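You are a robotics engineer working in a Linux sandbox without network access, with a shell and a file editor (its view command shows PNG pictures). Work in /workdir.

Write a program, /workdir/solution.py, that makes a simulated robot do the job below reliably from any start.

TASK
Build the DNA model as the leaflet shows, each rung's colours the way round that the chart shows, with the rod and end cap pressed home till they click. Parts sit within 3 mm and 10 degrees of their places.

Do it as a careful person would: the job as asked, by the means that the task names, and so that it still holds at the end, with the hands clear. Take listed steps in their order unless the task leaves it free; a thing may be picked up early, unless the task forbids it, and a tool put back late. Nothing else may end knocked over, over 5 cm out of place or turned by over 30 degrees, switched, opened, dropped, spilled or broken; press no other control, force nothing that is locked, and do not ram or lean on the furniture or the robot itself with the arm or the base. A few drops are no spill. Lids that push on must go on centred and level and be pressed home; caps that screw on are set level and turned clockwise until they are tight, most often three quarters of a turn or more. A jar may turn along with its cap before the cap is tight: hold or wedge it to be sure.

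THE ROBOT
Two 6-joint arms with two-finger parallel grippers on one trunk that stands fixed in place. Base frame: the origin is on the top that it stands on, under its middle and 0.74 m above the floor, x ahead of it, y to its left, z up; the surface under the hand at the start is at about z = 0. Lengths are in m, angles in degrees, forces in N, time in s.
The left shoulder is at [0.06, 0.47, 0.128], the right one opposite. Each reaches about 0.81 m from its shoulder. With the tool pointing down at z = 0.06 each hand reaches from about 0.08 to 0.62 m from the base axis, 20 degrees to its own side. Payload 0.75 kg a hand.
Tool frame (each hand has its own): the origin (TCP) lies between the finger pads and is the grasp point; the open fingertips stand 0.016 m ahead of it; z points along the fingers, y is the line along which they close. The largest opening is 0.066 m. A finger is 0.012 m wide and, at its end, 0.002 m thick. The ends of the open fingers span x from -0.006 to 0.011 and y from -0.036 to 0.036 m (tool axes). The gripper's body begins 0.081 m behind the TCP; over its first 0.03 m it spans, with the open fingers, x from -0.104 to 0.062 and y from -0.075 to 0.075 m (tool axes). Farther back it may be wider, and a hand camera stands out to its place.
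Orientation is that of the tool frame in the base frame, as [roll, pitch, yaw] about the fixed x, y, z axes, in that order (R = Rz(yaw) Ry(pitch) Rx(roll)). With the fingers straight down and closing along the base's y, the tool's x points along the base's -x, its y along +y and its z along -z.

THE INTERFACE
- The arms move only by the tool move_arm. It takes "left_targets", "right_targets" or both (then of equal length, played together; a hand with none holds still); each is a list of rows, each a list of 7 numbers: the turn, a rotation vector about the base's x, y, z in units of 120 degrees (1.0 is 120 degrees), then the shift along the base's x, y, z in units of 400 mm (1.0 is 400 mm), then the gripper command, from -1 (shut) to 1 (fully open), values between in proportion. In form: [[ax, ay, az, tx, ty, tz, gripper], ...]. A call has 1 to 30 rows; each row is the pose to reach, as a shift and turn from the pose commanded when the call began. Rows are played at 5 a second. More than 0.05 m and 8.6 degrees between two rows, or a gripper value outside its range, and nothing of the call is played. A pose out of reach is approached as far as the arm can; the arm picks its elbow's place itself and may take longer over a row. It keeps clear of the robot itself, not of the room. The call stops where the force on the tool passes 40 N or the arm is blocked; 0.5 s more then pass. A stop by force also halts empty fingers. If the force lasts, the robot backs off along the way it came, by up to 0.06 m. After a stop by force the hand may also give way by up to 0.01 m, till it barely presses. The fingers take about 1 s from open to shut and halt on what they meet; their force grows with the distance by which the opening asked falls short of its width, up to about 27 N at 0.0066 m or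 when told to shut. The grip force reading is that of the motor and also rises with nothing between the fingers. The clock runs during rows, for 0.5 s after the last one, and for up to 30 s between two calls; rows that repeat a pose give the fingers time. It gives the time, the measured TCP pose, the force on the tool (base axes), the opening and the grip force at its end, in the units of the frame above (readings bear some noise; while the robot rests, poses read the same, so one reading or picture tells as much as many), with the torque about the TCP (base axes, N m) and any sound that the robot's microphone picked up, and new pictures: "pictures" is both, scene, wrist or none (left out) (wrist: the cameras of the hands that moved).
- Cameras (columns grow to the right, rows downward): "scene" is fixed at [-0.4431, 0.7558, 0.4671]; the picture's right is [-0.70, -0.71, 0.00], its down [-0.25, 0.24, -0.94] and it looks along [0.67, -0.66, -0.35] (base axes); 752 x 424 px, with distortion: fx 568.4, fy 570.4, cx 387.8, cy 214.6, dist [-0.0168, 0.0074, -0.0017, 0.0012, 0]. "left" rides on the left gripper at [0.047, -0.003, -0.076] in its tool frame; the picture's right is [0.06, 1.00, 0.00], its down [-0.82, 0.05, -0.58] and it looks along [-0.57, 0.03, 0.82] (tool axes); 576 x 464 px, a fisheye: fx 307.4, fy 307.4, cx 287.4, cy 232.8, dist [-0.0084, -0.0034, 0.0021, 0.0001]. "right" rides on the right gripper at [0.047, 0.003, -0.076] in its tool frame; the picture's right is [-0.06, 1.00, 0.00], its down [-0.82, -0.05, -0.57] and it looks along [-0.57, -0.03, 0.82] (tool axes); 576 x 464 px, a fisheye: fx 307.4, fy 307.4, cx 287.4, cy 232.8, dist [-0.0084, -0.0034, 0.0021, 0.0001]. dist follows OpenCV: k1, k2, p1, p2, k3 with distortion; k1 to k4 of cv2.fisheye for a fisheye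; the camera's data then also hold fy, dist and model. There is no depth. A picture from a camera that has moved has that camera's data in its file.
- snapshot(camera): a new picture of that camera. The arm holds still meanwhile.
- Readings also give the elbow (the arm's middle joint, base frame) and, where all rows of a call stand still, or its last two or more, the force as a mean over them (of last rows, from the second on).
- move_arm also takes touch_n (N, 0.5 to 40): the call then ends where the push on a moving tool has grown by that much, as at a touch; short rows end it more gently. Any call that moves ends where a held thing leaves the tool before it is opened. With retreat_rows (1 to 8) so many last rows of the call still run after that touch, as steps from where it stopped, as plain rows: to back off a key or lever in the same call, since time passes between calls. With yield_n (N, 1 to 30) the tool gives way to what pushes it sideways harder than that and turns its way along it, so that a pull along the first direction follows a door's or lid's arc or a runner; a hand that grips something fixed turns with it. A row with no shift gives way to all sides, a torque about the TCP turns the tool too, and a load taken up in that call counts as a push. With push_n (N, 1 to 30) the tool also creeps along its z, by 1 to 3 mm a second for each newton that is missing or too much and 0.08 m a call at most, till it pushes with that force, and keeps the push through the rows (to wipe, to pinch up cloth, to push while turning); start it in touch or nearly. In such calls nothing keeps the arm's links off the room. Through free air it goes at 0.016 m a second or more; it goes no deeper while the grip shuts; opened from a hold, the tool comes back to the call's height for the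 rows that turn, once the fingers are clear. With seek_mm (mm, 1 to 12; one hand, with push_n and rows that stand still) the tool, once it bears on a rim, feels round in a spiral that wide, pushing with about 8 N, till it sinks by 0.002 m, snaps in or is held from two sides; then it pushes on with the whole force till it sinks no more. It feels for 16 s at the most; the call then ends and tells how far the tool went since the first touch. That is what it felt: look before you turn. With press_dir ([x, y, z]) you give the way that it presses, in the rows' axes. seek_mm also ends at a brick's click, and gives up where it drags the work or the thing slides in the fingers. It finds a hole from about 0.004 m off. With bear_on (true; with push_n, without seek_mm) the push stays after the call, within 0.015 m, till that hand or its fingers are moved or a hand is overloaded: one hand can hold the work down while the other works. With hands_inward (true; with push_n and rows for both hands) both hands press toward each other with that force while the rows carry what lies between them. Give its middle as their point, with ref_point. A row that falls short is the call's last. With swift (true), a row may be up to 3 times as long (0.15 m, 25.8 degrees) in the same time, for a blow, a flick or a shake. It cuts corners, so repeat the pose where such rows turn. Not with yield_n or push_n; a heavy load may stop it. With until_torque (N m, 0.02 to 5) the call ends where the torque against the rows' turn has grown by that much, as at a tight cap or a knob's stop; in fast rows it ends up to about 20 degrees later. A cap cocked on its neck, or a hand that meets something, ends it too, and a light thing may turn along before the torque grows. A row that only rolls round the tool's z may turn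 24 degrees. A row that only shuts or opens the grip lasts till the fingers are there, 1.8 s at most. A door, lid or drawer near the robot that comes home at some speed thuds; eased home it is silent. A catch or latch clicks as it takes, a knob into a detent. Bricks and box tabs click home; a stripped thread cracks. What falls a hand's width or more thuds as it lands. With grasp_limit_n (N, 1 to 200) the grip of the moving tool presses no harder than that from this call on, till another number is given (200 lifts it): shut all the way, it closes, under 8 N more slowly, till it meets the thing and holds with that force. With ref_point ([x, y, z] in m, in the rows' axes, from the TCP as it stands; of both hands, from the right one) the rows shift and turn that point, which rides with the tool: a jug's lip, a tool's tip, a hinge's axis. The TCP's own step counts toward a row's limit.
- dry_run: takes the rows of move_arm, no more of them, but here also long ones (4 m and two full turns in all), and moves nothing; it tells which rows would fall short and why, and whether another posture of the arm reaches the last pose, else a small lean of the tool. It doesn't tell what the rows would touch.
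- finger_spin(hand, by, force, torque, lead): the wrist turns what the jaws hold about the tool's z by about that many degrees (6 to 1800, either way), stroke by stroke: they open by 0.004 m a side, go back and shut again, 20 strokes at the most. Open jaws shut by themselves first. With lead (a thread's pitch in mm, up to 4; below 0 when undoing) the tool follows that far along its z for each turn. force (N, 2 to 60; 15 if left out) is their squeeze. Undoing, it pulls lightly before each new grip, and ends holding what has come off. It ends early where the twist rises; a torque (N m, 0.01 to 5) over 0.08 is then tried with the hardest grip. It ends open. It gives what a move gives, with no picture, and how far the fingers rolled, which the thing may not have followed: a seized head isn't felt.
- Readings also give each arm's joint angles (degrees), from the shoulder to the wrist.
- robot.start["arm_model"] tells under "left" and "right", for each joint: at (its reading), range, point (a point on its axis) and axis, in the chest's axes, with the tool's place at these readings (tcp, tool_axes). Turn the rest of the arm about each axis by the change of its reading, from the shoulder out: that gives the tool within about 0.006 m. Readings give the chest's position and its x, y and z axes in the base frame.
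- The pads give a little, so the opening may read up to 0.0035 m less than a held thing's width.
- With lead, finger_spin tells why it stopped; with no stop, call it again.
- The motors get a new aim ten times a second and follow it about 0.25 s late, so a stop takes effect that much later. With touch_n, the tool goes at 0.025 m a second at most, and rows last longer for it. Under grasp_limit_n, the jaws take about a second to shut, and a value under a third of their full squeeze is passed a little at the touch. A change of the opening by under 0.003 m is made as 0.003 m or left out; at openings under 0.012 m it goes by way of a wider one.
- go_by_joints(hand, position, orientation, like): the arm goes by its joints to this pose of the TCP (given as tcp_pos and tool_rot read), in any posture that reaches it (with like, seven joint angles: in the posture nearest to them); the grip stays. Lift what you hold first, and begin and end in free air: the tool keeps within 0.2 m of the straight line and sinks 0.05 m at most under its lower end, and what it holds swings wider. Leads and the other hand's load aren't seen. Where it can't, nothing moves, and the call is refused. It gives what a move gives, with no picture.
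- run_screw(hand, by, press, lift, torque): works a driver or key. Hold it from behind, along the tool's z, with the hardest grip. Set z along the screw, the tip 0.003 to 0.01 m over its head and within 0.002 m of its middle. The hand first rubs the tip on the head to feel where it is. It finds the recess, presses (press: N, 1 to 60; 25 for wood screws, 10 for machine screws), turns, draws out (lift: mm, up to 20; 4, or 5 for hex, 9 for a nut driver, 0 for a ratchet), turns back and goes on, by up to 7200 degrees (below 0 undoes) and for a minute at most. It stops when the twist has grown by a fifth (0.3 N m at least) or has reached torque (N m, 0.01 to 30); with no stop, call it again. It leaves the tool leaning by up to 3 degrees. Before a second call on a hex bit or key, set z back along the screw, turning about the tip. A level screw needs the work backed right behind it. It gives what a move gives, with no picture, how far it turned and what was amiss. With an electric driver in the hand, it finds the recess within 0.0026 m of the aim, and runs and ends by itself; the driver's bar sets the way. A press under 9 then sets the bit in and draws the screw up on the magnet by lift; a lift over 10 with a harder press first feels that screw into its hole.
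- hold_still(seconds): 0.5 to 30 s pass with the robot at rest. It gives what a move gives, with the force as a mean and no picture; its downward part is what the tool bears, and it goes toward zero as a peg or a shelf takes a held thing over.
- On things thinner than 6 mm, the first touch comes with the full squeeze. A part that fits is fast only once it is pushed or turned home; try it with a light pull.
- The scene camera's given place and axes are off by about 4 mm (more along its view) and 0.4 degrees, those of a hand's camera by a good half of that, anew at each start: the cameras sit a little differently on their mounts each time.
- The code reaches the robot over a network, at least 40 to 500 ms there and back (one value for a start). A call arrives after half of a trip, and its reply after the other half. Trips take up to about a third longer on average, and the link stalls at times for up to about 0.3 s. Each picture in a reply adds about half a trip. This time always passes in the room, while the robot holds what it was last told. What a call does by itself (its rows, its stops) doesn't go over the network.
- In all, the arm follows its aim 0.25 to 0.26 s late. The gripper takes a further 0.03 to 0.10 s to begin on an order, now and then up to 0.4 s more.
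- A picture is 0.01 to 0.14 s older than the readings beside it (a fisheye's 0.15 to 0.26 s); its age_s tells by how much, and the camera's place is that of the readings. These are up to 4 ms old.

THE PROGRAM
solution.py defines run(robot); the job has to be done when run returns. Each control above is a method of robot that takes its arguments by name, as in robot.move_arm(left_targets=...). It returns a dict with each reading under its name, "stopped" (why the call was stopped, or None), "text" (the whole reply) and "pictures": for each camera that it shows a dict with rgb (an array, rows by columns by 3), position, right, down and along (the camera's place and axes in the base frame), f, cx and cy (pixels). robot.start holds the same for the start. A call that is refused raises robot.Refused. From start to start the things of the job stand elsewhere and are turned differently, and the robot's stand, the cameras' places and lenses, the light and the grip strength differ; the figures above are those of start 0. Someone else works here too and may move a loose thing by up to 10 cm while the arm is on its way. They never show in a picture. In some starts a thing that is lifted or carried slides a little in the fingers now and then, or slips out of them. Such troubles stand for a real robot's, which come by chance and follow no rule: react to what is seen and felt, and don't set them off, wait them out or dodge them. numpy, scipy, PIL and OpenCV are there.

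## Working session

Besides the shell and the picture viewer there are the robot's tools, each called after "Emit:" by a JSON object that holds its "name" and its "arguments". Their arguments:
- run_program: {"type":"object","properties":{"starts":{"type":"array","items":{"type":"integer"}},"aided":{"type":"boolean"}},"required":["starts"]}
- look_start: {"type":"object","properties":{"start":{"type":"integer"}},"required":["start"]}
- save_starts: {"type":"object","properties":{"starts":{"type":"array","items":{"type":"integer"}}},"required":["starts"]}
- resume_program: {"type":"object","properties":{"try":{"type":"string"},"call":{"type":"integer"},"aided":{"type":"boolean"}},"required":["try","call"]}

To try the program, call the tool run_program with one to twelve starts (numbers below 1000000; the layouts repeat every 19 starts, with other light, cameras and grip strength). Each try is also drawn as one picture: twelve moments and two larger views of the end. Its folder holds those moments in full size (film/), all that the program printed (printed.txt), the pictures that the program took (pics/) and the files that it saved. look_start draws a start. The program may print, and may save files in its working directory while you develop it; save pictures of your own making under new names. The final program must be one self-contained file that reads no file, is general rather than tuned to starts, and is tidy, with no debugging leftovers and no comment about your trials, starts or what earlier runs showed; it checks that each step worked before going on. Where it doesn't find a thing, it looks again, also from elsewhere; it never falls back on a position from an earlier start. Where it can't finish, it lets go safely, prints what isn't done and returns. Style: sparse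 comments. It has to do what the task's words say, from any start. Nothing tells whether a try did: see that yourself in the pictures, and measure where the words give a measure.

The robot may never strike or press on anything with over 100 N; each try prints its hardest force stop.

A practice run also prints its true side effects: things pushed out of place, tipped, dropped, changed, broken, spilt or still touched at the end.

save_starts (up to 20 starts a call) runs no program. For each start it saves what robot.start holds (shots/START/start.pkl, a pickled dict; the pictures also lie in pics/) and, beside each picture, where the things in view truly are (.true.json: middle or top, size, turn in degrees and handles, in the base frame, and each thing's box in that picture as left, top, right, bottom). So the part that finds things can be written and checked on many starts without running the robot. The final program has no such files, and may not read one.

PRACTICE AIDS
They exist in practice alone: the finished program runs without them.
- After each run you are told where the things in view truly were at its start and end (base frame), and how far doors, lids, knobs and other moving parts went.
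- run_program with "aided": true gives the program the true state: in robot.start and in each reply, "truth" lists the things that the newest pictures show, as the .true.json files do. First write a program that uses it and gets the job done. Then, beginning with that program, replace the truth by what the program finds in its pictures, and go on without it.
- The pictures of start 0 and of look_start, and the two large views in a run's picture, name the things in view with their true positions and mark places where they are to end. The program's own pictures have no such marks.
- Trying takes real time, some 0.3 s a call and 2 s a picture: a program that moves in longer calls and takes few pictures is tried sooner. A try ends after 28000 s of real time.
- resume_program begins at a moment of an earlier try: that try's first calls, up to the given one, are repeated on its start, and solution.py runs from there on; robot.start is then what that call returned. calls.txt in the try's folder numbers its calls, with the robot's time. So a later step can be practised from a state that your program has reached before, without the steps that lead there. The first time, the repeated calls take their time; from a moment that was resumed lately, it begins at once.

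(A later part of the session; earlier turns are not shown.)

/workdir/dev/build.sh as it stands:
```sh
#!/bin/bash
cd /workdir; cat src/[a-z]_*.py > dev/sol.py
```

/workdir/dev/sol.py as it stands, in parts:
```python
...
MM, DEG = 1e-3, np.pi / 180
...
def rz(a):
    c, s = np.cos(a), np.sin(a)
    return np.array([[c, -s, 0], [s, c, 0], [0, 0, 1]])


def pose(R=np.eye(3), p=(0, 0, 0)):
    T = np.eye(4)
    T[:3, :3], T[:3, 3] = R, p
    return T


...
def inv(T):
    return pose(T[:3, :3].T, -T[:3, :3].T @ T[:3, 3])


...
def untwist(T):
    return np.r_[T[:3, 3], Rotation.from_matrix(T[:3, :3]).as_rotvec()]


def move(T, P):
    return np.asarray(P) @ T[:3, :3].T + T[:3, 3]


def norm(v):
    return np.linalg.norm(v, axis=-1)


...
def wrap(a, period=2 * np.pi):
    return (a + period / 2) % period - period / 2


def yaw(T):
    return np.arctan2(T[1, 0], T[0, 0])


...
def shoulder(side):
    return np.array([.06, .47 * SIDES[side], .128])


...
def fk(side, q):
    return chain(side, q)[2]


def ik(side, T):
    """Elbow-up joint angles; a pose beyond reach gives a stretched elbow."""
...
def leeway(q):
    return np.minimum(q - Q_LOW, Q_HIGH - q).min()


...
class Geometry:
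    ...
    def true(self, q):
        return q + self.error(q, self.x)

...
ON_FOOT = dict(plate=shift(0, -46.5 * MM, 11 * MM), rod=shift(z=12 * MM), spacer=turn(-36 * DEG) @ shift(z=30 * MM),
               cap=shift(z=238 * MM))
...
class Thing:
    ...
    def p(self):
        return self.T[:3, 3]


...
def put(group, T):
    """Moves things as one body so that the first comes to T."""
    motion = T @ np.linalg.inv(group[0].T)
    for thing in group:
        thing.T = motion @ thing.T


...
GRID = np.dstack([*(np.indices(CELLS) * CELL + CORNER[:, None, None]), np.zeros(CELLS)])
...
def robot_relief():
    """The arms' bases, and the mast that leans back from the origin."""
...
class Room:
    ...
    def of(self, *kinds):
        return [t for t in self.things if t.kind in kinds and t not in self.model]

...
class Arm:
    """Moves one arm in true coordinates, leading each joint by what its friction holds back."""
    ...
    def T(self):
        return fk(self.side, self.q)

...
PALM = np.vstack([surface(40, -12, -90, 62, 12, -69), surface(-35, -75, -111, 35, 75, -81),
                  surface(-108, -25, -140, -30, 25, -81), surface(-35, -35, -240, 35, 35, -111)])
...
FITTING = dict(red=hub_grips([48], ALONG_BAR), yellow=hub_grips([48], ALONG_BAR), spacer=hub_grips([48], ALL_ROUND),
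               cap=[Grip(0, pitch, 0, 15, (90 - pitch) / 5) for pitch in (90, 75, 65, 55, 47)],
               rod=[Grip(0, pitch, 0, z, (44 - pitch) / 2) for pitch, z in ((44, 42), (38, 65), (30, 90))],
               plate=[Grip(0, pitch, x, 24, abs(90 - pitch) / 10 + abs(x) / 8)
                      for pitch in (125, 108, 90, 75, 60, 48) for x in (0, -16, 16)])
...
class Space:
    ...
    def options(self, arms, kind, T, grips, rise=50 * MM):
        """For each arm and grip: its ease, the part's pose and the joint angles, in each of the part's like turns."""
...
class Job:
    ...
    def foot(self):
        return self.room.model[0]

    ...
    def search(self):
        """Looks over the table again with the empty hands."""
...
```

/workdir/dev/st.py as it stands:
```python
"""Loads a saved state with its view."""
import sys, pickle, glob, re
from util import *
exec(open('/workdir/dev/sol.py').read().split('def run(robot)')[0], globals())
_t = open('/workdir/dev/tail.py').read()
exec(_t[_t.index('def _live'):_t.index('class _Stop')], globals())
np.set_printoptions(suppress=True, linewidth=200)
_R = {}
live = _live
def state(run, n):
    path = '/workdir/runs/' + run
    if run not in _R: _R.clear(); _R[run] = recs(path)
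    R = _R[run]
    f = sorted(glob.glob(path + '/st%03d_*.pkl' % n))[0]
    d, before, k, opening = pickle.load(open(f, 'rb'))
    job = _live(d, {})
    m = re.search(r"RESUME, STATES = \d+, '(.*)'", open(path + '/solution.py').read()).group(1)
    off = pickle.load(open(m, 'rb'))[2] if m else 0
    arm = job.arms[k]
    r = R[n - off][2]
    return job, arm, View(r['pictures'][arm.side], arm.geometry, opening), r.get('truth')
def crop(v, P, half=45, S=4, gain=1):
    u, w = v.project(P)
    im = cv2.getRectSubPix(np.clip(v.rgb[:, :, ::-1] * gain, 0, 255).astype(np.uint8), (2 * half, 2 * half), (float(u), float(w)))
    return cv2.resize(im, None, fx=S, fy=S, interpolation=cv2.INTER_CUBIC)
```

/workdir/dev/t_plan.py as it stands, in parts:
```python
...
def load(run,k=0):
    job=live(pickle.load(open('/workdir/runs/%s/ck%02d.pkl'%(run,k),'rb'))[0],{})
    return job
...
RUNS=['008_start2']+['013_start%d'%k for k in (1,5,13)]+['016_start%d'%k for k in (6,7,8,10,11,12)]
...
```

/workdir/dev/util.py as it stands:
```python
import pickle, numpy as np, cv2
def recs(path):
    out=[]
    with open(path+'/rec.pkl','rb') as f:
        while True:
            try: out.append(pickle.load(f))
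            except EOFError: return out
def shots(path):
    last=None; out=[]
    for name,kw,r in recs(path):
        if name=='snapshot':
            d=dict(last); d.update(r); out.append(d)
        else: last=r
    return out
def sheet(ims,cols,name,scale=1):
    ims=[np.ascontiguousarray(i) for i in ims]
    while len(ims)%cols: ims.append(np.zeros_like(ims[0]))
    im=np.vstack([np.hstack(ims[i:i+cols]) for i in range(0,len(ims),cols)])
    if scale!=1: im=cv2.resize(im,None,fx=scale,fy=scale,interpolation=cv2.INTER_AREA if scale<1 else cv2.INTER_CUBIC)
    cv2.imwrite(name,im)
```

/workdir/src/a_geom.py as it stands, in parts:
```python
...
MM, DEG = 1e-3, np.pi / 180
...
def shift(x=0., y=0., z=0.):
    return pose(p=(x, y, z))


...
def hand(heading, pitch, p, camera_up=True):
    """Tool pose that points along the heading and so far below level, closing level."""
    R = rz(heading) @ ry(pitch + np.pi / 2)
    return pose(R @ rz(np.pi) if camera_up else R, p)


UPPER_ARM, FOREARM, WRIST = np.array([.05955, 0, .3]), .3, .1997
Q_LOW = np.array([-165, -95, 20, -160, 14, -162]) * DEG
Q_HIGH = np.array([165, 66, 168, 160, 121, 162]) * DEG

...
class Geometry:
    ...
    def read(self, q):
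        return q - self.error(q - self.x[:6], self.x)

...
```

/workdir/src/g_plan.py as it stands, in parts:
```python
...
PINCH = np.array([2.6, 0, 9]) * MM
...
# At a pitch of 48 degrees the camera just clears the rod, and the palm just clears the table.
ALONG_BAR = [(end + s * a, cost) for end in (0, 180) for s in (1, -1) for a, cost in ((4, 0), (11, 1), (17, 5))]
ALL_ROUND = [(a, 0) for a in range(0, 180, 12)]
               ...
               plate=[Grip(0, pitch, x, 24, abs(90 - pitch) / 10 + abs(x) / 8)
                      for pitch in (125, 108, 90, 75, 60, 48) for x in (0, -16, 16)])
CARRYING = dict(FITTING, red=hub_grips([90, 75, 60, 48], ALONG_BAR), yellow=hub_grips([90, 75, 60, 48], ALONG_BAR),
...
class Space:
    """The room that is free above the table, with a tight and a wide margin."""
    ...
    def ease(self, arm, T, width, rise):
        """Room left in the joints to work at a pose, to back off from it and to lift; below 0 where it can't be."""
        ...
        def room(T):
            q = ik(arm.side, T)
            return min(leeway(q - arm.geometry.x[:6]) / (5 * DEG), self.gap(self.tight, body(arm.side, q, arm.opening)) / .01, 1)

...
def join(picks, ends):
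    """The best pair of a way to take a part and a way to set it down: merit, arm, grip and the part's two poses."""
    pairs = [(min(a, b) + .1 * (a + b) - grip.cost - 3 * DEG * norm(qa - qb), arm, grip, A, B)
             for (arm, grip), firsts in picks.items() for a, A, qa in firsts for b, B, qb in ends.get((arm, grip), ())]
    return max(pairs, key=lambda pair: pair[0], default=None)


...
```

Emit:
{"name": "run_program", "arguments": {"starts": [6], "aided": true}}

```text
start 6: the program ran to its end; ended at 1 s after 8 calls; force stops 0; side effects: none; picture: runs/020_start6/film.png
truly, at the start (base frame, m): model foot middle [0.244, -0.025, 0.017], turned -81.0 degrees; black spacer middle [0.406, 0.411, 0.01], turned -71.0 degrees; red and green rung middle [0.269, -0.253, 0.012], turned -178.0 degrees; red and green rung middle [0.222, 0.24, 0.012], turned 30.0 degrees; yellow and blue rung middle [0.138, 0.347, 0.012], turned 170.0 degrees; yellow and blue rung middle [0.42, -0.033, 0.012], turned -144.0 degrees; yellow and blue rung middle [0.265, -0.546, 0.012], turned 178.0 degrees; red and green rung middle [0.219, 0.138, 0.012], turned 7.0 degrees; yellow and blue rung middle [0.402, -0.146, 0.012], turned 158.0 degrees; red and green rung middle [0.422, 0.091, 0.012], turned 169.0 degrees; red and green rung middle [0.381, 0.254, 0.012], turned -114.0 degrees; yellow and blue rung middle [0.237, -0.163, 0.012], turned 167.0 degrees; yellow and blue rung middle [0.435, -0.276, 0.012], turned -32.0 degrees; red and green rung middle [0.171, -0.352, 0.012], turned 132.0 degrees; name plate middle [0.355, -0.381, 0.043], turned 1.0 degrees; centre rod middle [0.428, -0.38, 0.13], turned -89.0 degrees
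truly, at the end (base frame, m): model foot middle [0.244, -0.025, 0.017], turned -81.0 degrees; black spacer middle [0.406, 0.411, 0.01], turned -71.0 degrees; red and green rung middle [0.269, -0.253, 0.012], turned -178.0 degrees; red and green rung middle [0.222, 0.24, 0.012], turned 30.0 degrees; yellow and blue rung middle [0.138, 0.347, 0.012], turned 170.0 degrees; yellow and blue rung middle [0.42, -0.033, 0.012], turned -144.0 degrees; yellow and blue rung middle [0.265, -0.546, 0.012], turned 178.0 degrees; red and green rung middle [0.219, 0.138, 0.012], turned 7.0 degrees; yellow and blue rung middle [0.402, -0.146, 0.012], turned 158.0 degrees; red and green rung middle [0.422, 0.091, 0.012], turned 169.0 degrees; red and green rung middle [0.381, 0.254, 0.012], turned -114.0 degrees; yellow and blue rung middle [0.237, -0.163, 0.012], turned 167.0 degrees; yellow and blue rung middle [0.435, -0.276, 0.012], turned -32.0 degrees; red and green rung middle [0.171, -0.352, 0.012], turned 132.0 degrees; name plate middle [0.355, -0.381, 0.043], turned 1.0 degrees; centre rod middle [0.428, -0.38, 0.13], turned -89.0 degrees
5 179 (179, '(row 29: joint 6 at its end (1 is at the shoulder); short by 0.003 m and 3.0 degrees')
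5 -179 (-179, '(row 29: joint 6 at its end (1 is at the shoulder); short by 0.003 m and 3.0 degrees')
4 131 (127, '(row 25: joint 5 at its end (1 is at the shoulder); short by 0.005 m and 1.0 degrees')
4 2 every row is in reach
2 8 every row is in reach
2 8 every row is in reach
1 76 (74, '(row 27: joint 2 at its end (1 is at the shoulder); short by 0.009 m and 1.0 degrees')
2 179 (161, "(row 11: the arm would meet the robot's body; short by 0.035 m and 2.0 degrees")
```

```bash
cd /workdir; python - <<'E'
s=open('src/a_geom.py').read()
s=s.replace("[-165, -95, 20, -160, 14, -162]","[-170, -95, 20, -170, 12, -171]").replace("[165, 66, 168, 160, 121, 162]","[170, 67, 168, 170, 122, 171]")
open('src/a_geom.py','w').write(s)
s=open('src/g_plan.py').read()
s=s.replace("((4, 0), (11, 1), (17, 5))","((4, 0), (11, 1), (17, 5), (24, 14))")
open('src/g_plan.py','w').write(s)
E
dev/build.sh; cd dev; cat > q.py <<'E'
from t_plan import *
print=builtins.print
job=load('016_start11'); job.room.fixed=robot_relief(); sp=Space(job.room,job.room.things)
H=np.arange(-180,180,4)
for y in np.arange(.16,-.01,-.04):
  row=''
  for x in np.arange(.12,.53,.04):
    ok=np.zeros(45,bool)
    for arm in job.arms:
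        e=np.array([sp.ease(arm,hand(h*DEG,48*DEG,(x,y,.222+.0125))@shift(*-PINCH),.05,.281-.222)>1*DEG for h in H])
        ok|=e[:45]|e[45:]
    gap=max(map(len,''.join('x.'[int(o)] for o in np.r_[ok,ok]).split('.')))*4
    row+='%5d'%gap
  print('%.2f'%y,row)
E
python q.py
```

```text
0.16     0    8   12    8   12   12   12   12   12   24   52
0.12     0    0    0   12   12   12   12   12   20   40   68
0.08     0    0    0    0    8    8    8   12   44   64   88
0.04     8    8    0    0    0    8   12   16   16   88  120
-0.00    12   20    0    0    0    0    8   12   16   36  360
```

```bash
cd /workdir/dev; cat > q.py <<'E'
from t_plan import *
print=builtins.print
for run in RUNS:
    job=load(run); R=job.room; R.fixed=np.maximum(np.where(norm(GRID)<.15,0,job.room.fixed),robot_relief()).astype(np.float32)
    part=R.of('plate')[0]
    picks=Space(R,[part]).options(job.arms,'plate',part.T,FITTING['plate'])
    ends=Space(R).options(job.arms,'plate',job.foot.T@ON_FOOT['plate'],FITTING['plate'],.036)
    f=lambda d:' '.join('%s%d/%d:%s'%(a.side[0],g.name[1],g.name[2],','.join('%d'%(e[0]/DEG) for e in v)) for (a,g),v in sorted(d.items(),key=lambda kv:(kv[0][0].side,kv[0][1].name)) if a.side=='right')
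    print(run,'holder',R.stored[0].p[:2].round(3),round(yaw(R.stored[0].T)/DEG),'foot',job.foot.p[:2].round(3),round(yaw(job.foot.T)/DEG));print('   P',f(picks)); print('   E',f(ends))
E
python q.py
```

```text
008_start2 holder [ 0.384 -0.408] -10 foot [ 0.241 -0.007] -95
   P r48/16:14 r60/-16:14 r60/0:14 r60/16:14 r75/-16:14 r75/0:14 r75/16:7 r90/-16:14 r90/0:7 r108/16:7 r125/-16:6 r125/0:14 r125/16:14
   E r48/-16:0 r48/0:0 r48/16:0 r60/-16:12 r60/0:14 r60/16:12 r75/-16:9,5 r75/0:14,4 r75/16:14,3 r90/-16:14,1 r90/0:14,1 r90/16:14,0 r108/-16:14 r108/0:14 r108/16:14 r125/-16:9 r125/0:7 r125/16:6
013_start1 holder [ 0.405 -0.402] -2 foot [ 0.272 -0.003] -83
   P r48/16:2 r60/-16:9 r60/0:9 r60/16:8 r75/-16:11 r75/0:10 r75/16:4 r90/-16:5 r90/0:2 r125/-16:2 r125/0:4 r125/16:5
   E r48/-16:14 r48/0:13 r48/16:13 r60/-16:14 r60/0:14 r60/16:14 r75/-16:13,14 r75/0:14,14 r75/16:14,14 r90/-16:14,14 r90/0:14,14 r90/16:14,14 r108/-16:14,14 r108/0:14,13 r108/16:14,4 r125/-16:14 r125/0:14 r125/16:14
013_start5 holder [ 0.364 -0.355] -5 foot [0.137 0.047] -90
   P r48/-16:13 r48/0:14 r48/16:14 r60/-16:14 r60/0:14 r60/16:14 r75/-16:14 r75/0:14 r75/16:7 r90/-16:14 r90/0:7 r108/16:7 r125/-16:7 r125/0:14 r125/16:14
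   E r75/16:5 r90/-16:7
013_start13 holder [ 0.42 -0.41] -4 foot [ 0.247 -0.018] 107
   P r48/0:4 r48/16:3 r60/-16:9 r60/0:9 r60/16:9 r75/-16:14 r75/0:14 r75/16:7 r90/-16:9 r90/0:4 r108/16:7 r125/-16:2 r125/0:5 r125/16:6
   E r48/-16:14 r48/0:7 r48/16:14 r60/-16:14 r60/0:14 r60/16:7 r75/-16:14 r75/0:14,9 r75/16:14,14 r90/-16:14,14 r90/0:7,7 r90/16:14,14 r108/-16:14,14 r108/0:0,14 r108/16:14 r125/-16:14 r125/0:14 r125/16:14
016_start6 holder [ 0.387 -0.378] 1 foot [ 0.246 -0.025] -80
   P r60/0:11 r60/16:11 r75/-16:14 r75/0:13 r75/16:6 r90/-16:7 r90/0:3 r108/16:7 r125/-16:3 r125/0:8 r125/16:9
   E r48/-16:14 r48/0:7 r48/16:14 r60/-16:14 r60/0:7 r60/16:4,14 r75/-16:14,14 r75/0:14,7 r75/16:14,14 r90/-16:14,14 r90/0:7,7 r90/16:14,14 r108/-16:14,14 r108/0:7,13 r108/16:14,13 r125/-16:14 r125/0:7 r125/16:14
016_start7 holder [ 0.398 -0.438] 0 foot [ 0.251 -0.06 ] -87
   P r60/0:2 r60/16:1 r108/16:7 r125/-16:0 r125/0:0 r125/16:1
   E r48/-16:11 r48/0:5 r48/16:9 r60/-16:0,14 r60/0:3,7 r60/16:9,14 r75/-16:14,14 r75/0:7,7 r75/16:14,14 r90/-16:14,14 r90/0:7,7 r90/16:14,14 r108/-16:14,11 r108/0:7,5 r108/16:14,11 r125/-16:11,3 r125/0:5 r125/16:11
016_start8 holder [ 0.409 -0.393] 1 foot [ 0.328 -0.137] -93
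   P r60/-16:6 r60/0:6 r60/16:6 r75/-16:12 r75/0:10 r75/16:4 r90/-16:6 r90/0:2 r125/-16:0 r125/0:1 r125/16:2
   E r48/-16:14 r48/0:2,14 r48/16:6,13 r60/-16:14,14 r60/0:14,14 r60/16:14,14 r75/-16:14,14 r75/0:14,14 r75/16:14,14 r90/-16:14,14 r90/0:14,14 r90/16:14,14 r108/-16:14,13 r108/0:14,13 r108/16:14,12 r125/-16:13,11 r125/0:13,11 r125/16:14,9
016_start10 holder [ 0.373 -0.42 ] -14 foot [ 0.185 -0.088] -16
   P r60/-16:14 r60/0:14 r60/16:14 r75/-16:14 r75/0:14 r75/16:7 r90/-16:14 r90/0:7 r108/16:7 r125/-16:6 r125/0:14 r125/16:14
   E r48/-16:7,14 r48/0:7,14 r48/16:14,14 r60/-16:14,14 r60/0:14,14 r60/16:14,14 r75/-16:14,14 r75/0:14,7 r75/16:14,14 r90/-16:14,14 r90/0:7,7 r90/16:14,14 r108/-16:14,14 r108/0:7,14 r108/16:14,14 r125/-16:14,14 r125/0:14,14 r125/16:14,14
016_start11 holder [ 0.412 -0.427] 14 foot [ 0.444 -0.056] -85
   P r60/-16:6 r60/0:6 r60/16:6 r75/-16:4 r75/0:4 r75/16:1 r90/-16:1 r90/0:0 r108/16:7 r125/-16:0 r125/0:0 r125/16:1
   E r48/-16:14 r48/0:14 r48/16:14 r60/-16:14 r60/0:14 r60/16:14 r75/-16:14 r75/0:14 r75/16:12,14 r90/-16:14,14 r90/0:14,14 r90/16:14,14 r108/-16:14,5 r108/0:14 r108/16:14 r125/-16:14 r125/0:14 r125/16:14
016_start12 holder [ 0.429 -0.42 ] 1 foot [ 0.227 -0.041] 0
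   P r60/-16:5 r60/0:5 r60/16:5 r75/-16:0 r75/0:0
   E r48/-16:14,14 r48/0:7,7 r48/16:14,14 r60/-16:14,14 r60/0:7,7 r60/16:14,14 r75/-16:14,14 r75/0:7,7 r75/16:14,7 r90/-16:7,7 r90/0:7,7 r90/16:7,7 r108/-16:14,14 r108/0:7,7 r108/16:14,14 r125/-16:14,14 r125/0:7,7 r125/16:14,14
```

```bash
cd /workdir; ls shots | tr '\n' ' '; python - <<'E'
import json,glob
for s in range(19):
    d={}
    for f in glob.glob('/workdir/shots/%d/pics/*.true.json'%s):
        j=json.load(open(f)); j=j if isinstance(j,list) else j.get('things',j)
        for t in j:
            d[t['name']]=t
    print(s,*['%s %s %s'%(k[-6:],d[k]['centre'][:2],d[k]['yaw']) for k in d if any(w in k for w in ('foot','plate','holder','cap','spacer'))],sep=' | ')
E
```

```text
0 1 10 11 12 13 14 15 16 17 18 2 3 4 5 6 7 8 9 0 | l foot [0.131, -0.013] 101.0 | spacer [0.362, 0.131] -149.0 |  plate [0.238, -0.363] -13.0
1 | l foot [0.267, -0.002] -83.0 | spacer [0.403, 0.501] -86.0 |  plate [0.378, -0.4] -1.0
2 | l foot [0.239, -0.009] -96.0 | spacer [0.41, 0.391] 177.0 |  plate [0.351, -0.408] -11.0
3 | l foot [0.234, -0.009] -19.0 | spacer [0.12, 0.298] -66.0 |  plate [0.406, -0.406] 5.0
4 | l foot [0.421, 0.037] -100.0 | spacer [0.203, 0.395] -20.0 |  plate [0.387, -0.342] 34.0
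5 | l foot [0.139, 0.046] -90.0 | spacer [0.251, 0.345] -87.0 |  plate [0.336, -0.356] -6.0
6 | l foot [0.244, -0.025] -81.0 | spacer [0.406, 0.411] -71.0 |  plate [0.355, -0.381] 1.0
7 | l foot [0.249, -0.059] -87.0 | spacer [0.169, 0.081] 42.0 |  plate [0.369, -0.441] 0.0
8 | l foot [0.333, -0.13] -92.0 | spacer [0.338, 0.345] 111.0 |  plate [0.389, -0.387] 1.0
9 | l foot [0.281, -0.059] -178.0 | spacer [0.13, 0.304] 64.0 |  plate [0.258, -0.413] 2.0
10 | l foot [0.185, -0.089] -15.0 | spacer [0.256, 0.046] 90.0 |  plate [0.35, -0.414] -13.0
11 | l foot [0.44, -0.051] -84.0 | spacer [0.255, 0.352] -116.0 |  plate [0.386, -0.43] 15.0
12 | l foot [0.228, -0.04] 0.0 | spacer [0.248, 0.165] -174.0 |  plate [0.405, -0.419] 1.0
13 | l foot [0.248, -0.016] 107.0 | spacer [0.311, 0.298] 0.0 |  plate [0.397, -0.406] -4.0
14 | l foot [0.234, 0.02] -90.0 | spacer [0.259, 0.504] -61.0 |  plate [0.304, -0.395] 1.0
15 | l foot [0.173, 0.015] -111.0 | spacer [0.131, 0.354] 152.0 |  plate [0.322, -0.385] -7.0
16 | l foot [0.195, 0.036] -88.0 | spacer [0.167, 0.207] -168.0 |  plate [0.301, -0.358] 0.0
17 | l foot [0.192, -0.039] 72.0 | spacer [0.242, 0.221] -119.0 |  plate [0.258, -0.467] 5.0
18 | l foot [0.256, -0.023] 107.0 | spacer [0.367, 0.467] -45.0 |  plate [0.265, -0.451] -25.0
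```

```bash
cd /workdir; sed -i 's/for pitch in (125, 108, 90, 75, 60, 48) for x/for pitch in (125, 116, 108, 99, 90, 75, 60, 48) for x/' src/g_plan.py; dev/build.sh; cd dev; cat > q.py <<'E'
from t_plan import *
print=builtins.print
job=load('016_start12'); R=job.room; R.fixed=robot_relief(); R.things=R.model+R.stored
d=np.random.default_rng(0); res=[]
for k in range(300):
    put(R.stored,pose(rz(d.normal(0,12)*DEG),(d.uniform(.27,.44),d.uniform(-.47,-.34),0)))
    put(R.model,pose(rz(d.choice([-90,90,0,180])*DEG+d.normal(0,12)*DEG),(d.choice([d.uniform(.13,.2),d.uniform(.13,.45)]),d.uniform(-.13,.05),0)))
    for a in job.arms: a.geometry.x[:6]=d.normal(0,1,6)*np.array([.5,.5,.5,2,1.5,2.5])*DEG
    for kind in ('plate','rod'):
        part=R.of(kind)[0]; skip=R.of('plate') if kind=='rod' else []
        picks=Space(R,[part]+skip).options(job.arms,kind,part.T,FITTING[kind])
        ends=Space(R).options(job.arms,kind,job.foot.T@ON_FOOT[kind],FITTING[kind],.04)
        w=join(picks,ends)
        if not w or w[0]<-2*DEG and kind=='plate': print(kind,w and round(w[0]/DEG),len(picks),len(ends),R.stored[0].p[:2].round(3),round(yaw(R.stored[0].T)/DEG),job.foot.p[:2].round(3),round(yaw(job.foot.T)/DEG))
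E
time python q.py
```

```text
plate None 0 48 [ 0.304 -0.458] -5 [0.194 0.04 ] 4
plate None 0 48 [ 0.295 -0.417] 15 [0.263 0.019] -85
plate None 0 24 [ 0.308 -0.423] 2 [ 0.138 -0.13 ] -5
plate None 0 39 [ 0.285 -0.379] 2 [ 0.177 -0.071] -82
plate None 0 34 [ 0.282 -0.468] -1 [ 0.164 -0.049] -78
plate None 0 48 [ 0.272 -0.407] 2 [ 0.193 -0.021] -113
plate None 0 48 [ 0.291 -0.46 ] 1 [ 0.137 -0.063] -175
plate None 0 44 [ 0.295 -0.459] 13 [ 0.293 -0.102] -86
plate None 0 38 [ 0.292 -0.454] -8 [ 0.417 -0.089] -85
plate None 0 41 [ 0.283 -0.381] -4 [ 0.309 -0.126] 177
plate None 0 42 [ 0.315 -0.464] -1 [ 0.133 -0.097] 81
plate None 0 45 [ 0.289 -0.402] 3 [ 0.411 -0.039] -88
plate None 0 42 [ 0.31  -0.399] 11 [ 0.14 -0.04] 2
plate None 0 24 [ 0.274 -0.442] -10 [ 0.141 -0.128] -7
plate None 0 45 [ 0.306 -0.418] -7 [0.184 0.035] -15
plate None 0 48 [ 0.296 -0.448] -11 [ 0.376 -0.044] -178
plate None 0 40 [ 0.291 -0.422] -5 [ 0.224 -0.024] -82
plate None 0 43 [ 0.278 -0.427] -6 [ 0.176 -0.063] 75
plate -2 2 42 [ 0.325 -0.427] 6 [0.389 0.004] -173
plate None 0 47 [ 0.3   -0.402] 1 [ 0.151 -0.11 ] 98
plate None 0 48 [ 0.303 -0.458] -2 [ 0.374 -0.021] -160
plate None 0 44 [ 0.272 -0.417] 4 [ 0.189 -0.108] -111
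plate None 0 26 [ 0.318 -0.447] 13 [ 0.395 -0.086] 79
plate None 0 42 [ 0.296 -0.408] 8 [ 0.171 -0.089] 170
plate None 0 46 [ 0.297 -0.376] 8 [ 0.181 -0.027] 2
plate None 0 44 [ 0.297 -0.451] 13 [ 0.14  -0.084] 169
plate None 0 44 [ 0.293 -0.388] -5 [ 0.173 -0.042] -1
plate None 0 48 [ 0.312 -0.446] 22 [ 0.37  -0.045] -91
plate None 0 48 [ 0.276 -0.438] 1 [0.31 0.01] 84
plate None 0 43 [ 0.274 -0.375] -7 [ 0.278 -0.096] 94
plate -4 1 48 [ 0.312 -0.468] 17 [0.147 0.041] 166
plate -2 1 36 [ 0.308 -0.424] -6 [ 0.151 -0.005] -31
plate None 0 48 [ 0.272 -0.377] 32 [ 0.174 -0.076] 94
plate None 0 10 [ 0.272 -0.425] -21 [0.132 0.04 ] -93
plate None 0 48 [ 0.294 -0.463] -22 [ 0.142 -0.042] -178
plate None 0 43 [ 0.311 -0.422] 18 [ 0.187 -0.119] 170
plate None 0 48 [ 0.275 -0.39 ] -4 [0.15  0.018] 5
plate None 0 48 [ 0.275 -0.413] -4 [0.302 0.029] -95
plate None 0 24 [ 0.271 -0.443] 7 [ 0.374 -0.034] 9
plate None 0 38 [ 0.291 -0.405] 8 [ 0.368 -0.11 ] -113
plate None 0 43 [ 0.289 -0.395] -5 [ 0.292 -0.114] -88
plate None 0 47 [ 0.289 -0.455] -5 [ 0.14  -0.094] 176
plate None 0 40 [ 0.275 -0.425] -6 [0.19  0.033] -97
plate -2 1 38 [ 0.317 -0.454] 8 [ 0.429 -0.083] 168
plate None 0 44 [ 0.286 -0.387] 7 [ 0.152 -0.117] 91
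plate None 0 44 [ 0.279 -0.378] 13 [ 0.192 -0.002] 0
plate None 0 30 [ 0.28  -0.383] 13 [0.422 0.   ] 103
plate None 0 41 [ 0.282 -0.436] 6 [ 0.188 -0.031] -87
plate None 1 30 [ 0.299 -0.386] 3 [ 0.39  -0.002] 164
plate None 0 47 [ 0.295 -0.429] 3 [ 0.249 -0.082] -177
plate None 0 44 [ 0.283 -0.39 ] -9 [ 0.196 -0.05 ] 0
plate None 4 24 [ 0.305 -0.45 ] -31 [0.312 0.044] 167
plate -7 4 40 [ 0.272 -0.35 ] -15 [0.327 0.034] -177
plate None 0 38 [ 0.292 -0.444] 2 [ 0.404 -0.062] 109
plate None 0 8 [ 0.288 -0.38 ] 12 [0.133 0.   ] -83
plate None 0 40 [ 0.284 -0.376] -4 [ 0.175 -0.008] -11
plate None 0 35 [ 0.297 -0.463] 5 [ 0.262 -0.054] 3
plate None 0 47 [ 0.283 -0.45 ] -11 [0.172 0.02 ] 172
plate -3 3 33 [ 0.294 -0.354] 9 [ 0.389 -0.075] 88
plate None 0 45 [ 0.28  -0.395] 25 [ 0.133 -0.06 ] 18
real	0m51.744s
user	0m51.859s
sys	0m0.040s
```

```bash
cd /workdir; cat > dev/probe2.py <<'E'

def run(robot):
    import pickle
    out = []
    dice = np.random.default_rng(1)
    for side, count in (('right', 600),):
        arm = Arm(robot, side)
        q0, T0 = arm.reading, fk(side, arm.reading)
        for k in range(count):
            while True:
                a = dice.uniform(-30, 100) * DEG
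                h = a + dice.choice([dice.uniform(-180, 180), dice.uniform(-30, 30), dice.uniform(150, 210)]) * DEG
                p, z = dice.uniform(48, 125) * DEG, dice.choice([.02, .055, .055, .1])
                Ts = [hand(h, p, shoulder(side) * (1, 1, 0) + (r * np.cos(a), r * np.sin(a), z)) for r in np.linspace(.27, .12, 16)]
                Q = [ik(side, T) for T in Ts]
                ok = [leeway(q) > 0 and np.abs(q - Q[max(i - 1, 0)]).max() < 20 * DEG for i, q in enumerate(Q)] + [False]
                Q = Q[:ok.index(False)]
                if len(Q) > 3: break
            qs = list(np.linspace(q0, Q[0], 15)[1:]) + Q[1:]
            rows = np.array([[*untwist(fk(side, q) @ inv(T0))[3:] / (120 * DEG), *(fk(side, q) - T0)[:3, 3] / .4, -.2] for q in qs])
            for a, b in zip(rows, rows[1:]):
                if a[:3] @ b[:3] < -.5: b[:3] *= 1 - 3 / norm(b[:3])
            try: r = robot.dry_run(**{side + '_targets': np.array(rows).tolist()})
            except robot.Refused as e: r = dict(text='refused ' + str(e))
            out.append((side, np.array(qs), r['text']))
    pickle.dump(out, open('probe.pkl', 'wb'))
E
cat dev/sol.py dev/probe2.py > solution.py
```

```text
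(no output)
```

Emit:
{"name": "run_program", "arguments": {"starts": [17], "aided": true}}

```text
start 17: the program ran to its end; ended at 187 s after 600 calls; force stops 0; side effects: none; picture: runs/021_start17/film.png
truly, at the start (base frame, m): model foot middle [0.192, -0.039, 0.017], turned 72.0 degrees; black spacer middle [0.242, 0.221, 0.01], turned -119.0 degrees; red and green rung middle [0.277, -0.244, 0.012], turned 167.0 degrees; red and green rung middle [0.419, 0.299, 0.012], turned 67.0 degrees; yellow and blue rung middle [0.325, -0.017, 0.012], turned -85.0 degrees; yellow and blue rung middle [0.371, 0.433, 0.012], turned 147.0 degrees; yellow and blue rung middle [0.426, -0.376, 0.012], turned -5.0 degrees; red and green rung middle [0.294, 0.109, 0.012], turned 172.0 degrees; yellow and blue rung middle [0.421, -0.139, 0.012], turned -180.0 degrees; red and green rung middle [0.153, 0.127, 0.012], turned 144.0 degrees; red and green rung middle [0.438, 0.17, 0.012], turned 24.0 degrees; yellow and blue rung middle [0.441, -0.026, 0.012], turned -112.0 degrees; yellow and blue rung middle [0.428, -0.28, 0.012], turned -2.0 degrees; red and green rung middle [0.287, -0.357, 0.012], turned -26.0 degrees; name plate middle [0.258, -0.467, 0.043], turned 5.0 degrees; centre rod middle [0.33, -0.461, 0.13], turned -85.0 degrees
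truly, at the end (base frame, m): model foot middle [0.192, -0.039, 0.017], turned 72.0 degrees; black spacer middle [0.242, 0.221, 0.01], turned -119.0 degrees; red and green rung middle [0.277, -0.244, 0.012], turned 167.0 degrees; red and green rung middle [0.419, 0.299, 0.012], turned 67.0 degrees; yellow and blue rung middle [0.325, -0.017, 0.012], turned -85.0 degrees; yellow and blue rung middle [0.371, 0.433, 0.012], turned 147.0 degrees; yellow and blue rung middle [0.426, -0.376, 0.012], turned -5.0 degrees; red and green rung middle [0.294, 0.109, 0.012], turned 172.0 degrees; yellow and blue rung middle [0.421, -0.139, 0.012], turned -180.0 degrees; red and green rung middle [0.153, 0.127, 0.012], turned 144.0 degrees; red and green rung middle [0.438, 0.17, 0.012], turned 24.0 degrees; yellow and blue rung middle [0.441, -0.026, 0.012], turned -112.0 degrees; yellow and blue rung middle [0.428, -0.28, 0.012], turned -2.0 degrees; red and green rung middle [0.287, -0.357, 0.012], turned -26.0 degrees; name plate middle [0.258, -0.467, 0.043], turned 5.0 degrees; centre rod middle [0.33, -0.461, 0.13], turned -85.0 degrees
```

```bash
cd /workdir/dev; cat > q.py <<'E'
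from st import *
import re,collections
out=pickle.load(open('/workdir/runs/021_start17/probe.pkl','rb'))
print(collections.Counter(m for _,_,t in out for m in re.findall(r'row \d+: ([^;]*);',t)))
good,bad=[],[]
for s,q,t in out:
    if "robot's body" in t:
        n=int(re.search(r'\(row (\d+)',t).group(1))-1
        if n>13: bad.append((q[n]+q[n-1])/2); good+= list(q[13:n])
    elif t.startswith('every'): good+=list(q[13:])
print(len(good),len(bad))
pickle.dump((good,bad),open('/tmp/gb.pkl','wb'))
B=np.array([move(inv(fk('right',q)),shoulder('right')) for q in bad])/MM
G=np.array([move(inv(fk('right',q)),shoulder('right')) for q in good])/MM
im=np.full((700,1400,3),255,np.uint8)
for P,c,r in ((G,(180,220,180),1),(B,(0,0,255),3)):
    for x,y,z in P:
        cv2.circle(im,(int(350+x*1.3),int(350+y*1.3)),r,c if r==1 else (int(np.clip(128+z,0,255)),0,int(np.clip(128-z,0,255))),-1)
        if abs(y)<70: cv2.circle(im,(int(1050+x*1.3),int(350+z*1.3)),r,c,-1)
for x,y,z in PALM/MM:
    cv2.circle(im,(int(350+x*1.3),int(350+y*1.3)),1,(0,0,0),-1); cv2.circle(im,(int(1050+x*1.3),int(350+z*1.3)),1,(0,0,0),-1)
cv2.imwrite('/tmp/a.png',im)
E
python q.py
```

```text
Counter({"the arm would meet the robot's body": 461})
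7424 458
```

View /tmp/a.png

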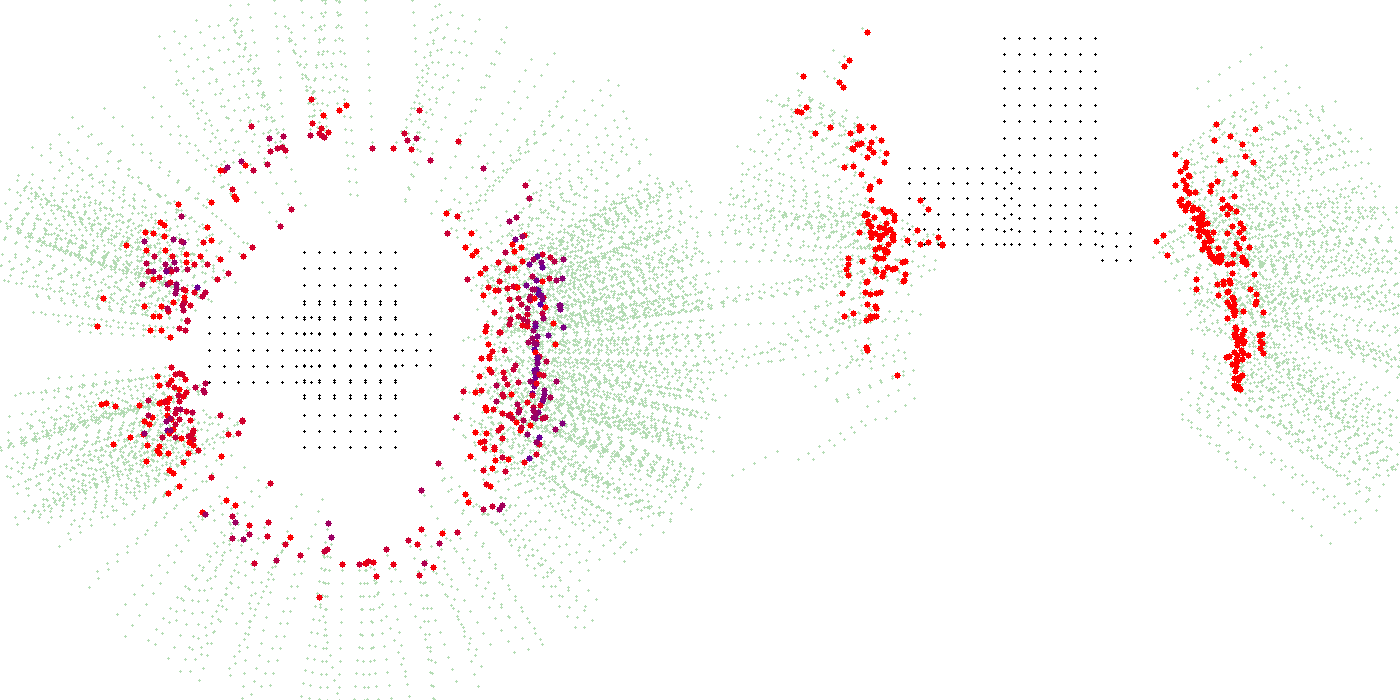

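```bash
cd /workdir/dev; cat > q.py <<'E'
from st import *
from scipy.optimize import least_squares
good,bad=pickle.load(open('/tmp/gb.pkl','rb'))
TB=np.array([fk('right',q) for q in bad]); TG=np.array([fk('right',q) for q in good[::3]])
def dist(T,P,top,lo=0):
    W=np.einsum('nij,pj->npi',T[:,:3,:3],P)+T[:,None,:3,3]-shoulder('right')*(1,1,0)
    return np.hypot(norm(W[...,:2]),np.maximum(W[...,2]-top,0)+np.maximum(lo-W[...,2],0))
def model(x,T):
    z0,z1,r,b,zb,rb,top,lo=x
    A=np.c_[np.zeros((20,2)),np.linspace(z0,z1,20)]*MM
    B=np.array([(0,b,zb),(0,-b,zb)])*MM
    return np.minimum(dist(T,A,top*MM,lo*MM).min(1)/MM-r,dist(T,B,top*MM,lo*MM).min(1)/MM-rb)
f=least_squares(lambda x:model(x,TB),[-200,0,120,50,-90,100,128,20],loss='soft_l1',f_scale=4)
print(f.x.round(),np.percentile(model(f.x,TB),[0,1,5,25,50,75,95,99,100]).round(),np.percentile(model(f.x,TG),[0,1,5]).round())
e=model(f.x,TB)
for i in np.argsort(-e)[:8]: print(round(e[i]),(bad[i]/DEG).round(),TB[i][:3,3].round(3))
for zs in ((-200,0),(-200,-30),(-150,-40),(-120,-20)):
  for top in (.1,.128,.16):
    A=np.c_[np.zeros((20,2)),np.linspace(*zs,20)]*MM
    print(zs,top,np.percentile(dist(TB,A,top).min(1)/MM,[0,5,25,50,75,95,99,100]).round())
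E
python q.py
```

```text
[-296.  -92.  261.  259.  -74.   43.  -72.   20.] [-35. -31. -25. -13.   0.   9.  22.  28.  41.] [-30. -18.  -5.]
41 [ 88. -23. 142.  -5.  84. 168.] [ 0.082 -0.347  0.1  ]
41 [  91.  -37.  147.    7.   71. -105.] [ 0.035 -0.327  0.1  ]
34 [ 96. -41. 150. -10.  72. -81.] [ 0.081 -0.337  0.1  ]
33 [-21. -21. 156.  57.  24.  96.] [ 0.323 -0.5    0.055]
28 [  91.  -23.  159.  -60.   16. -103.] [ 0.104 -0.209  0.055]
28 [ 36. -21. 158.  70.  25.  80.] [ 0.217 -0.257  0.055]
27 [ 15. -24. 158.  50.  23. 106.] [ 0.285 -0.351  0.055]
27 [ 43. -22. 159. -71.  22. -84.] [ 0.294 -0.345  0.055]
(-200, 0) 0.1 [107. 121. 131. 141. 157. 184. 202. 205.]
(-200, 0) 0.128 [ 93. 111. 125. 135. 155. 175. 192. 196.]
(-200, 0) 0.16 [ 77. 101. 125. 135. 150. 169. 185. 192.]
(-200, -30) 0.1 [107. 121. 136. 146. 160. 184. 202. 205.]
(-200, -30) 0.128 [ 93. 111. 133. 144. 157. 175. 192. 196.]
(-200, -30) 0.16 [ 77. 101. 129. 141. 154. 171. 185. 192.]
(-150, -40) 0.1 [107. 121. 137. 149. 162. 186. 203. 208.]
(-150, -40) 0.128 [ 93. 111. 134. 146. 159. 180. 196. 203.]
(-150, -40) 0.16 [ 77. 101. 131. 145. 157. 177. 194. 201.]
(-120, -20) 0.1 [107. 121. 135. 144. 159. 192. 207. 216.]
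(-120, -20) 0.128 [ 93. 111. 132. 143. 157. 189. 204. 214.]
(-120, -20) 0.16 [ 77. 103. 130. 142. 156. 189. 204. 214.]
```

```bash
cd /workdir/dev; cat > q.py <<'E'
from st import *
good,bad=pickle.load(open('/tmp/gb.pkl','rb'))
L=[]
for q in bad:
    T=fk('right',q); w=T[:3,3]-shoulder('right'); a=np.arctan2(w[1],w[0])
    h=np.arctan2(T[1,1],T[0,1])+np.pi/2
    d=np.array([np.cos(h),np.sin(h),0]); p=np.arctan2(-T[2,2],T[:3,2]@d)
    if T[:3,0]@(d*np.sin(p)+(0,0,np.cos(p)))<0: print('?')
    if abs(T[2,3]-.055)<.01: L.append((round(wrap(h-a)/DEG),round(p/DEG),round(norm(w[:2])/MM),round(q[2]/DEG),round(a/DEG)))
print('A',sorted([(p,r,e) for h,p,r,e,a in L if abs(h)<30]))
print('B',sorted([(p,r,e) for h,p,r,e,a in L if abs(h)>150]))
E
python q.py
```

```text
A [(50, 265, 158), (50, 265, 159), (51, 255, 158), (51, 255, 160), (52, 265, 159), (53, 255, 158), (54, 245, 160), (54, 255, 159), (54, 265, 156), (55, 255, 158), (55, 255, 158), (56, 235, 159), (56, 235, 159), (57, 205, 164), (57, 245, 157), (57, 245, 158), (58, 215, 162), (58, 225, 160), (59, 205, 162), (59, 215, 162), (59, 215, 162), (60, 205, 162), (60, 215, 162), (61, 205, 162), (61, 215, 161), (62, 195, 162), (62, 205, 161), (62, 205, 162), (63, 205, 162), (63, 205, 162), (64, 175, 162), (64, 195, 162), (65, 185, 162), (68, 195, 160), (69, 185, 161), (70, 165, 161), (72, 175, 160), (74, 165, 160), (76, 155, 159), (76, 155, 160), (76, 155, 160), (76, 155, 160), (78, 145, 160), (78, 155, 159), (80, 145, 160), (81, 145, 159), (81, 145, 159), (82, 145, 158), (83, 145, 158), (83, 145, 158), (84, 135, 158), (84, 145, 157), (84, 145, 157), (85, 145, 157), (86, 145, 156), (88, 135, 157), (88, 145, 155), (88, 145, 155), (91, 135, 155), (91, 135, 155), (91, 145, 154), (94, 135, 154), (95, 125, 155), (95, 145, 152), (96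, 125, 154), (96, 135, 153), (98, 125, 154), (99, 135, 151), (99, 145, 150), (102, 145, 149), (103, 125, 151), (103, 135, 150), (103, 135, 150), (106, 135, 148), (108, 125, 149), (109, 125, 149), (111, 125, 148), (111, 135, 146), (111, 135, 146), (111, 135, 147), (120, 135, 142), (121, 135, 142)]
B [(48, 135, 137), (49, 125, 139), (49, 135, 137), (49, 135, 138), (51, 125, 140), (51, 135, 138), (52, 145, 138), (53, 125, 140), (53, 145, 138), (54, 125, 141), (54, 125, 141), (55, 125, 141), (55, 125, 142), (56, 125, 142), (56, 125, 142), (56, 135, 141), (56, 135, 141), (58, 125, 143), (58, 125, 143), (58, 135, 141), (59, 135, 142), (60, 135, 141), (60, 135, 142), (61, 125, 144), (62, 125, 144), (63, 125, 145), (63, 135, 143), (63, 135, 143), (63, 135, 144), (63, 145, 142), (64, 125, 145), (64, 125, 145), (65, 135, 144), (66, 125, 146), (66, 135, 145), (67, 135, 145), (68, 135, 146), (70, 125, 148), (71, 145, 146), (72, 125, 148), (72, 135, 147), (72, 135, 147), (72, 135, 148), (73, 125, 149), (73, 125, 149), (74, 125, 150), (74, 135, 148), (76, 125, 151), (76, 135, 149), (76, 135, 149), (76, 145, 148), (77, 125, 151), (78, 125, 151), (79, 125, 152), (80, 125, 152), (81, 135, 151), (81, 135, 151), (82, 135, 152), (84, 145, 151), (87, 135, 154), (87, 135, 154), (88, 125, 156), (88, 135, 155), (89, 125, 157), (89, 125, 157), (89, 135, 155), (90, 135, 155), (90, 135, 156), (90, 145, 154), (91, 125, 157), (92, 125, 158), (92, 135, 157), (92, 135, 157), (93, 125, 158), (93, 135, 157), (95, 125, 159), (95, 135, 158), (95, 135, 158), (96, 145, 157), (97, 125, 160), (97, 145, 158), (98, 135, 160), (98, 135, 160), (98, 145, 158), (99, 135, 160), (100, 125, 162), (100, 145, 159), (101, 135, 161), (101, 145, 159), (101, 145, 160), (102, 135, 162), (103, 135, 162), (103, 145, 160), (103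, 145, 161), (104, 155, 160), (105, 145, 161), (106, 135, 164), (106, 155, 160), (106, 155, 160), (107, 145, 162), (107, 145, 163), (108, 135, 165), (109, 135, 165), (109, 145, 163), (109, 155, 162), (110, 135, 166), (110, 135, 166), (111, 145, 166), (111, 155, 164), (112, 145, 166), (112, 155, 163), (113, 145, 167), (114, 155, 165), (115, 145, 167), (116, 155, 166), (116, 155, 167), (116, 155, 167), (117, 165, 164), (118, 165, 166), (119, 165, 166), (119, 165, 167), (120, 165, 165), (120, 175, 166), (123, 175, 167)]
```

```bash
cd /workdir/dev; cat > q.py <<'E'
from st import *
good,bad=pickle.load(open('/tmp/gb.pkl','rb'))
def d(q,S):
    W=move(fk('right',q),S)-shoulder('right'); W[:,2]=np.maximum(W[:,2],0)+np.minimum(W[:,2]+.07,0)
    return norm(W).min()/MM
for S in ([(0,s*y,z) for s in (1,-1) for y,z in ((20,0),(60,-90),(10,-200))],[(0,s*y,z) for s in (1,-1) for y,z in ((13,0),(30,-50),(45,-90),(0,-200))],[(0,s*y,z) for s in (1,-1) for y,z in ((25,0),(50,-90))]):
    S=np.array(S)*MM
    B=np.array([(d(q,S),q[2]/DEG) for q in bad])
    print('all',np.percentile(B[:,0],[0,25,50,75,90,100]).round())
    for e in (150,155,157,160): print(e,np.percentile(B[B[:,1]<e,0],[0,25,50,75,90,97,100]).round())
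    print(np.round(d(np.array([89.6,-1.5,144.4,-28.2,74.2,-27.4])*DEG,S)))
E
python q.py
```

```text
all [ 68. 119. 128. 138. 153. 195.]
150 [ 95. 124. 129. 133. 137. 142. 151.]
155 [ 87. 121. 127. 133. 140. 173. 195.]
157 [ 87. 121. 127. 133. 141. 178. 195.]
160 [ 68. 121. 128. 136. 152. 172. 195.]
135.0
all [ 77. 121. 130. 140. 155. 197.]
150 [106. 126. 131. 138. 145. 146. 156.]
155 [ 96. 124. 131. 138. 145. 176. 197.]
157 [ 96. 124. 130. 138. 145. 182. 197.]
160 [ 77. 123. 130. 139. 158. 176. 197.]
143.0
all [ 73. 120. 128. 138. 163. 223.]
150 [103. 125. 129. 133. 137. 142. 151.]
155 [ 93. 123. 128. 133. 141. 178. 223.]
157 [ 93. 122. 128. 134. 141. 189. 223.]
160 [ 73. 122. 128. 136. 154. 198. 223.]
135.0
```

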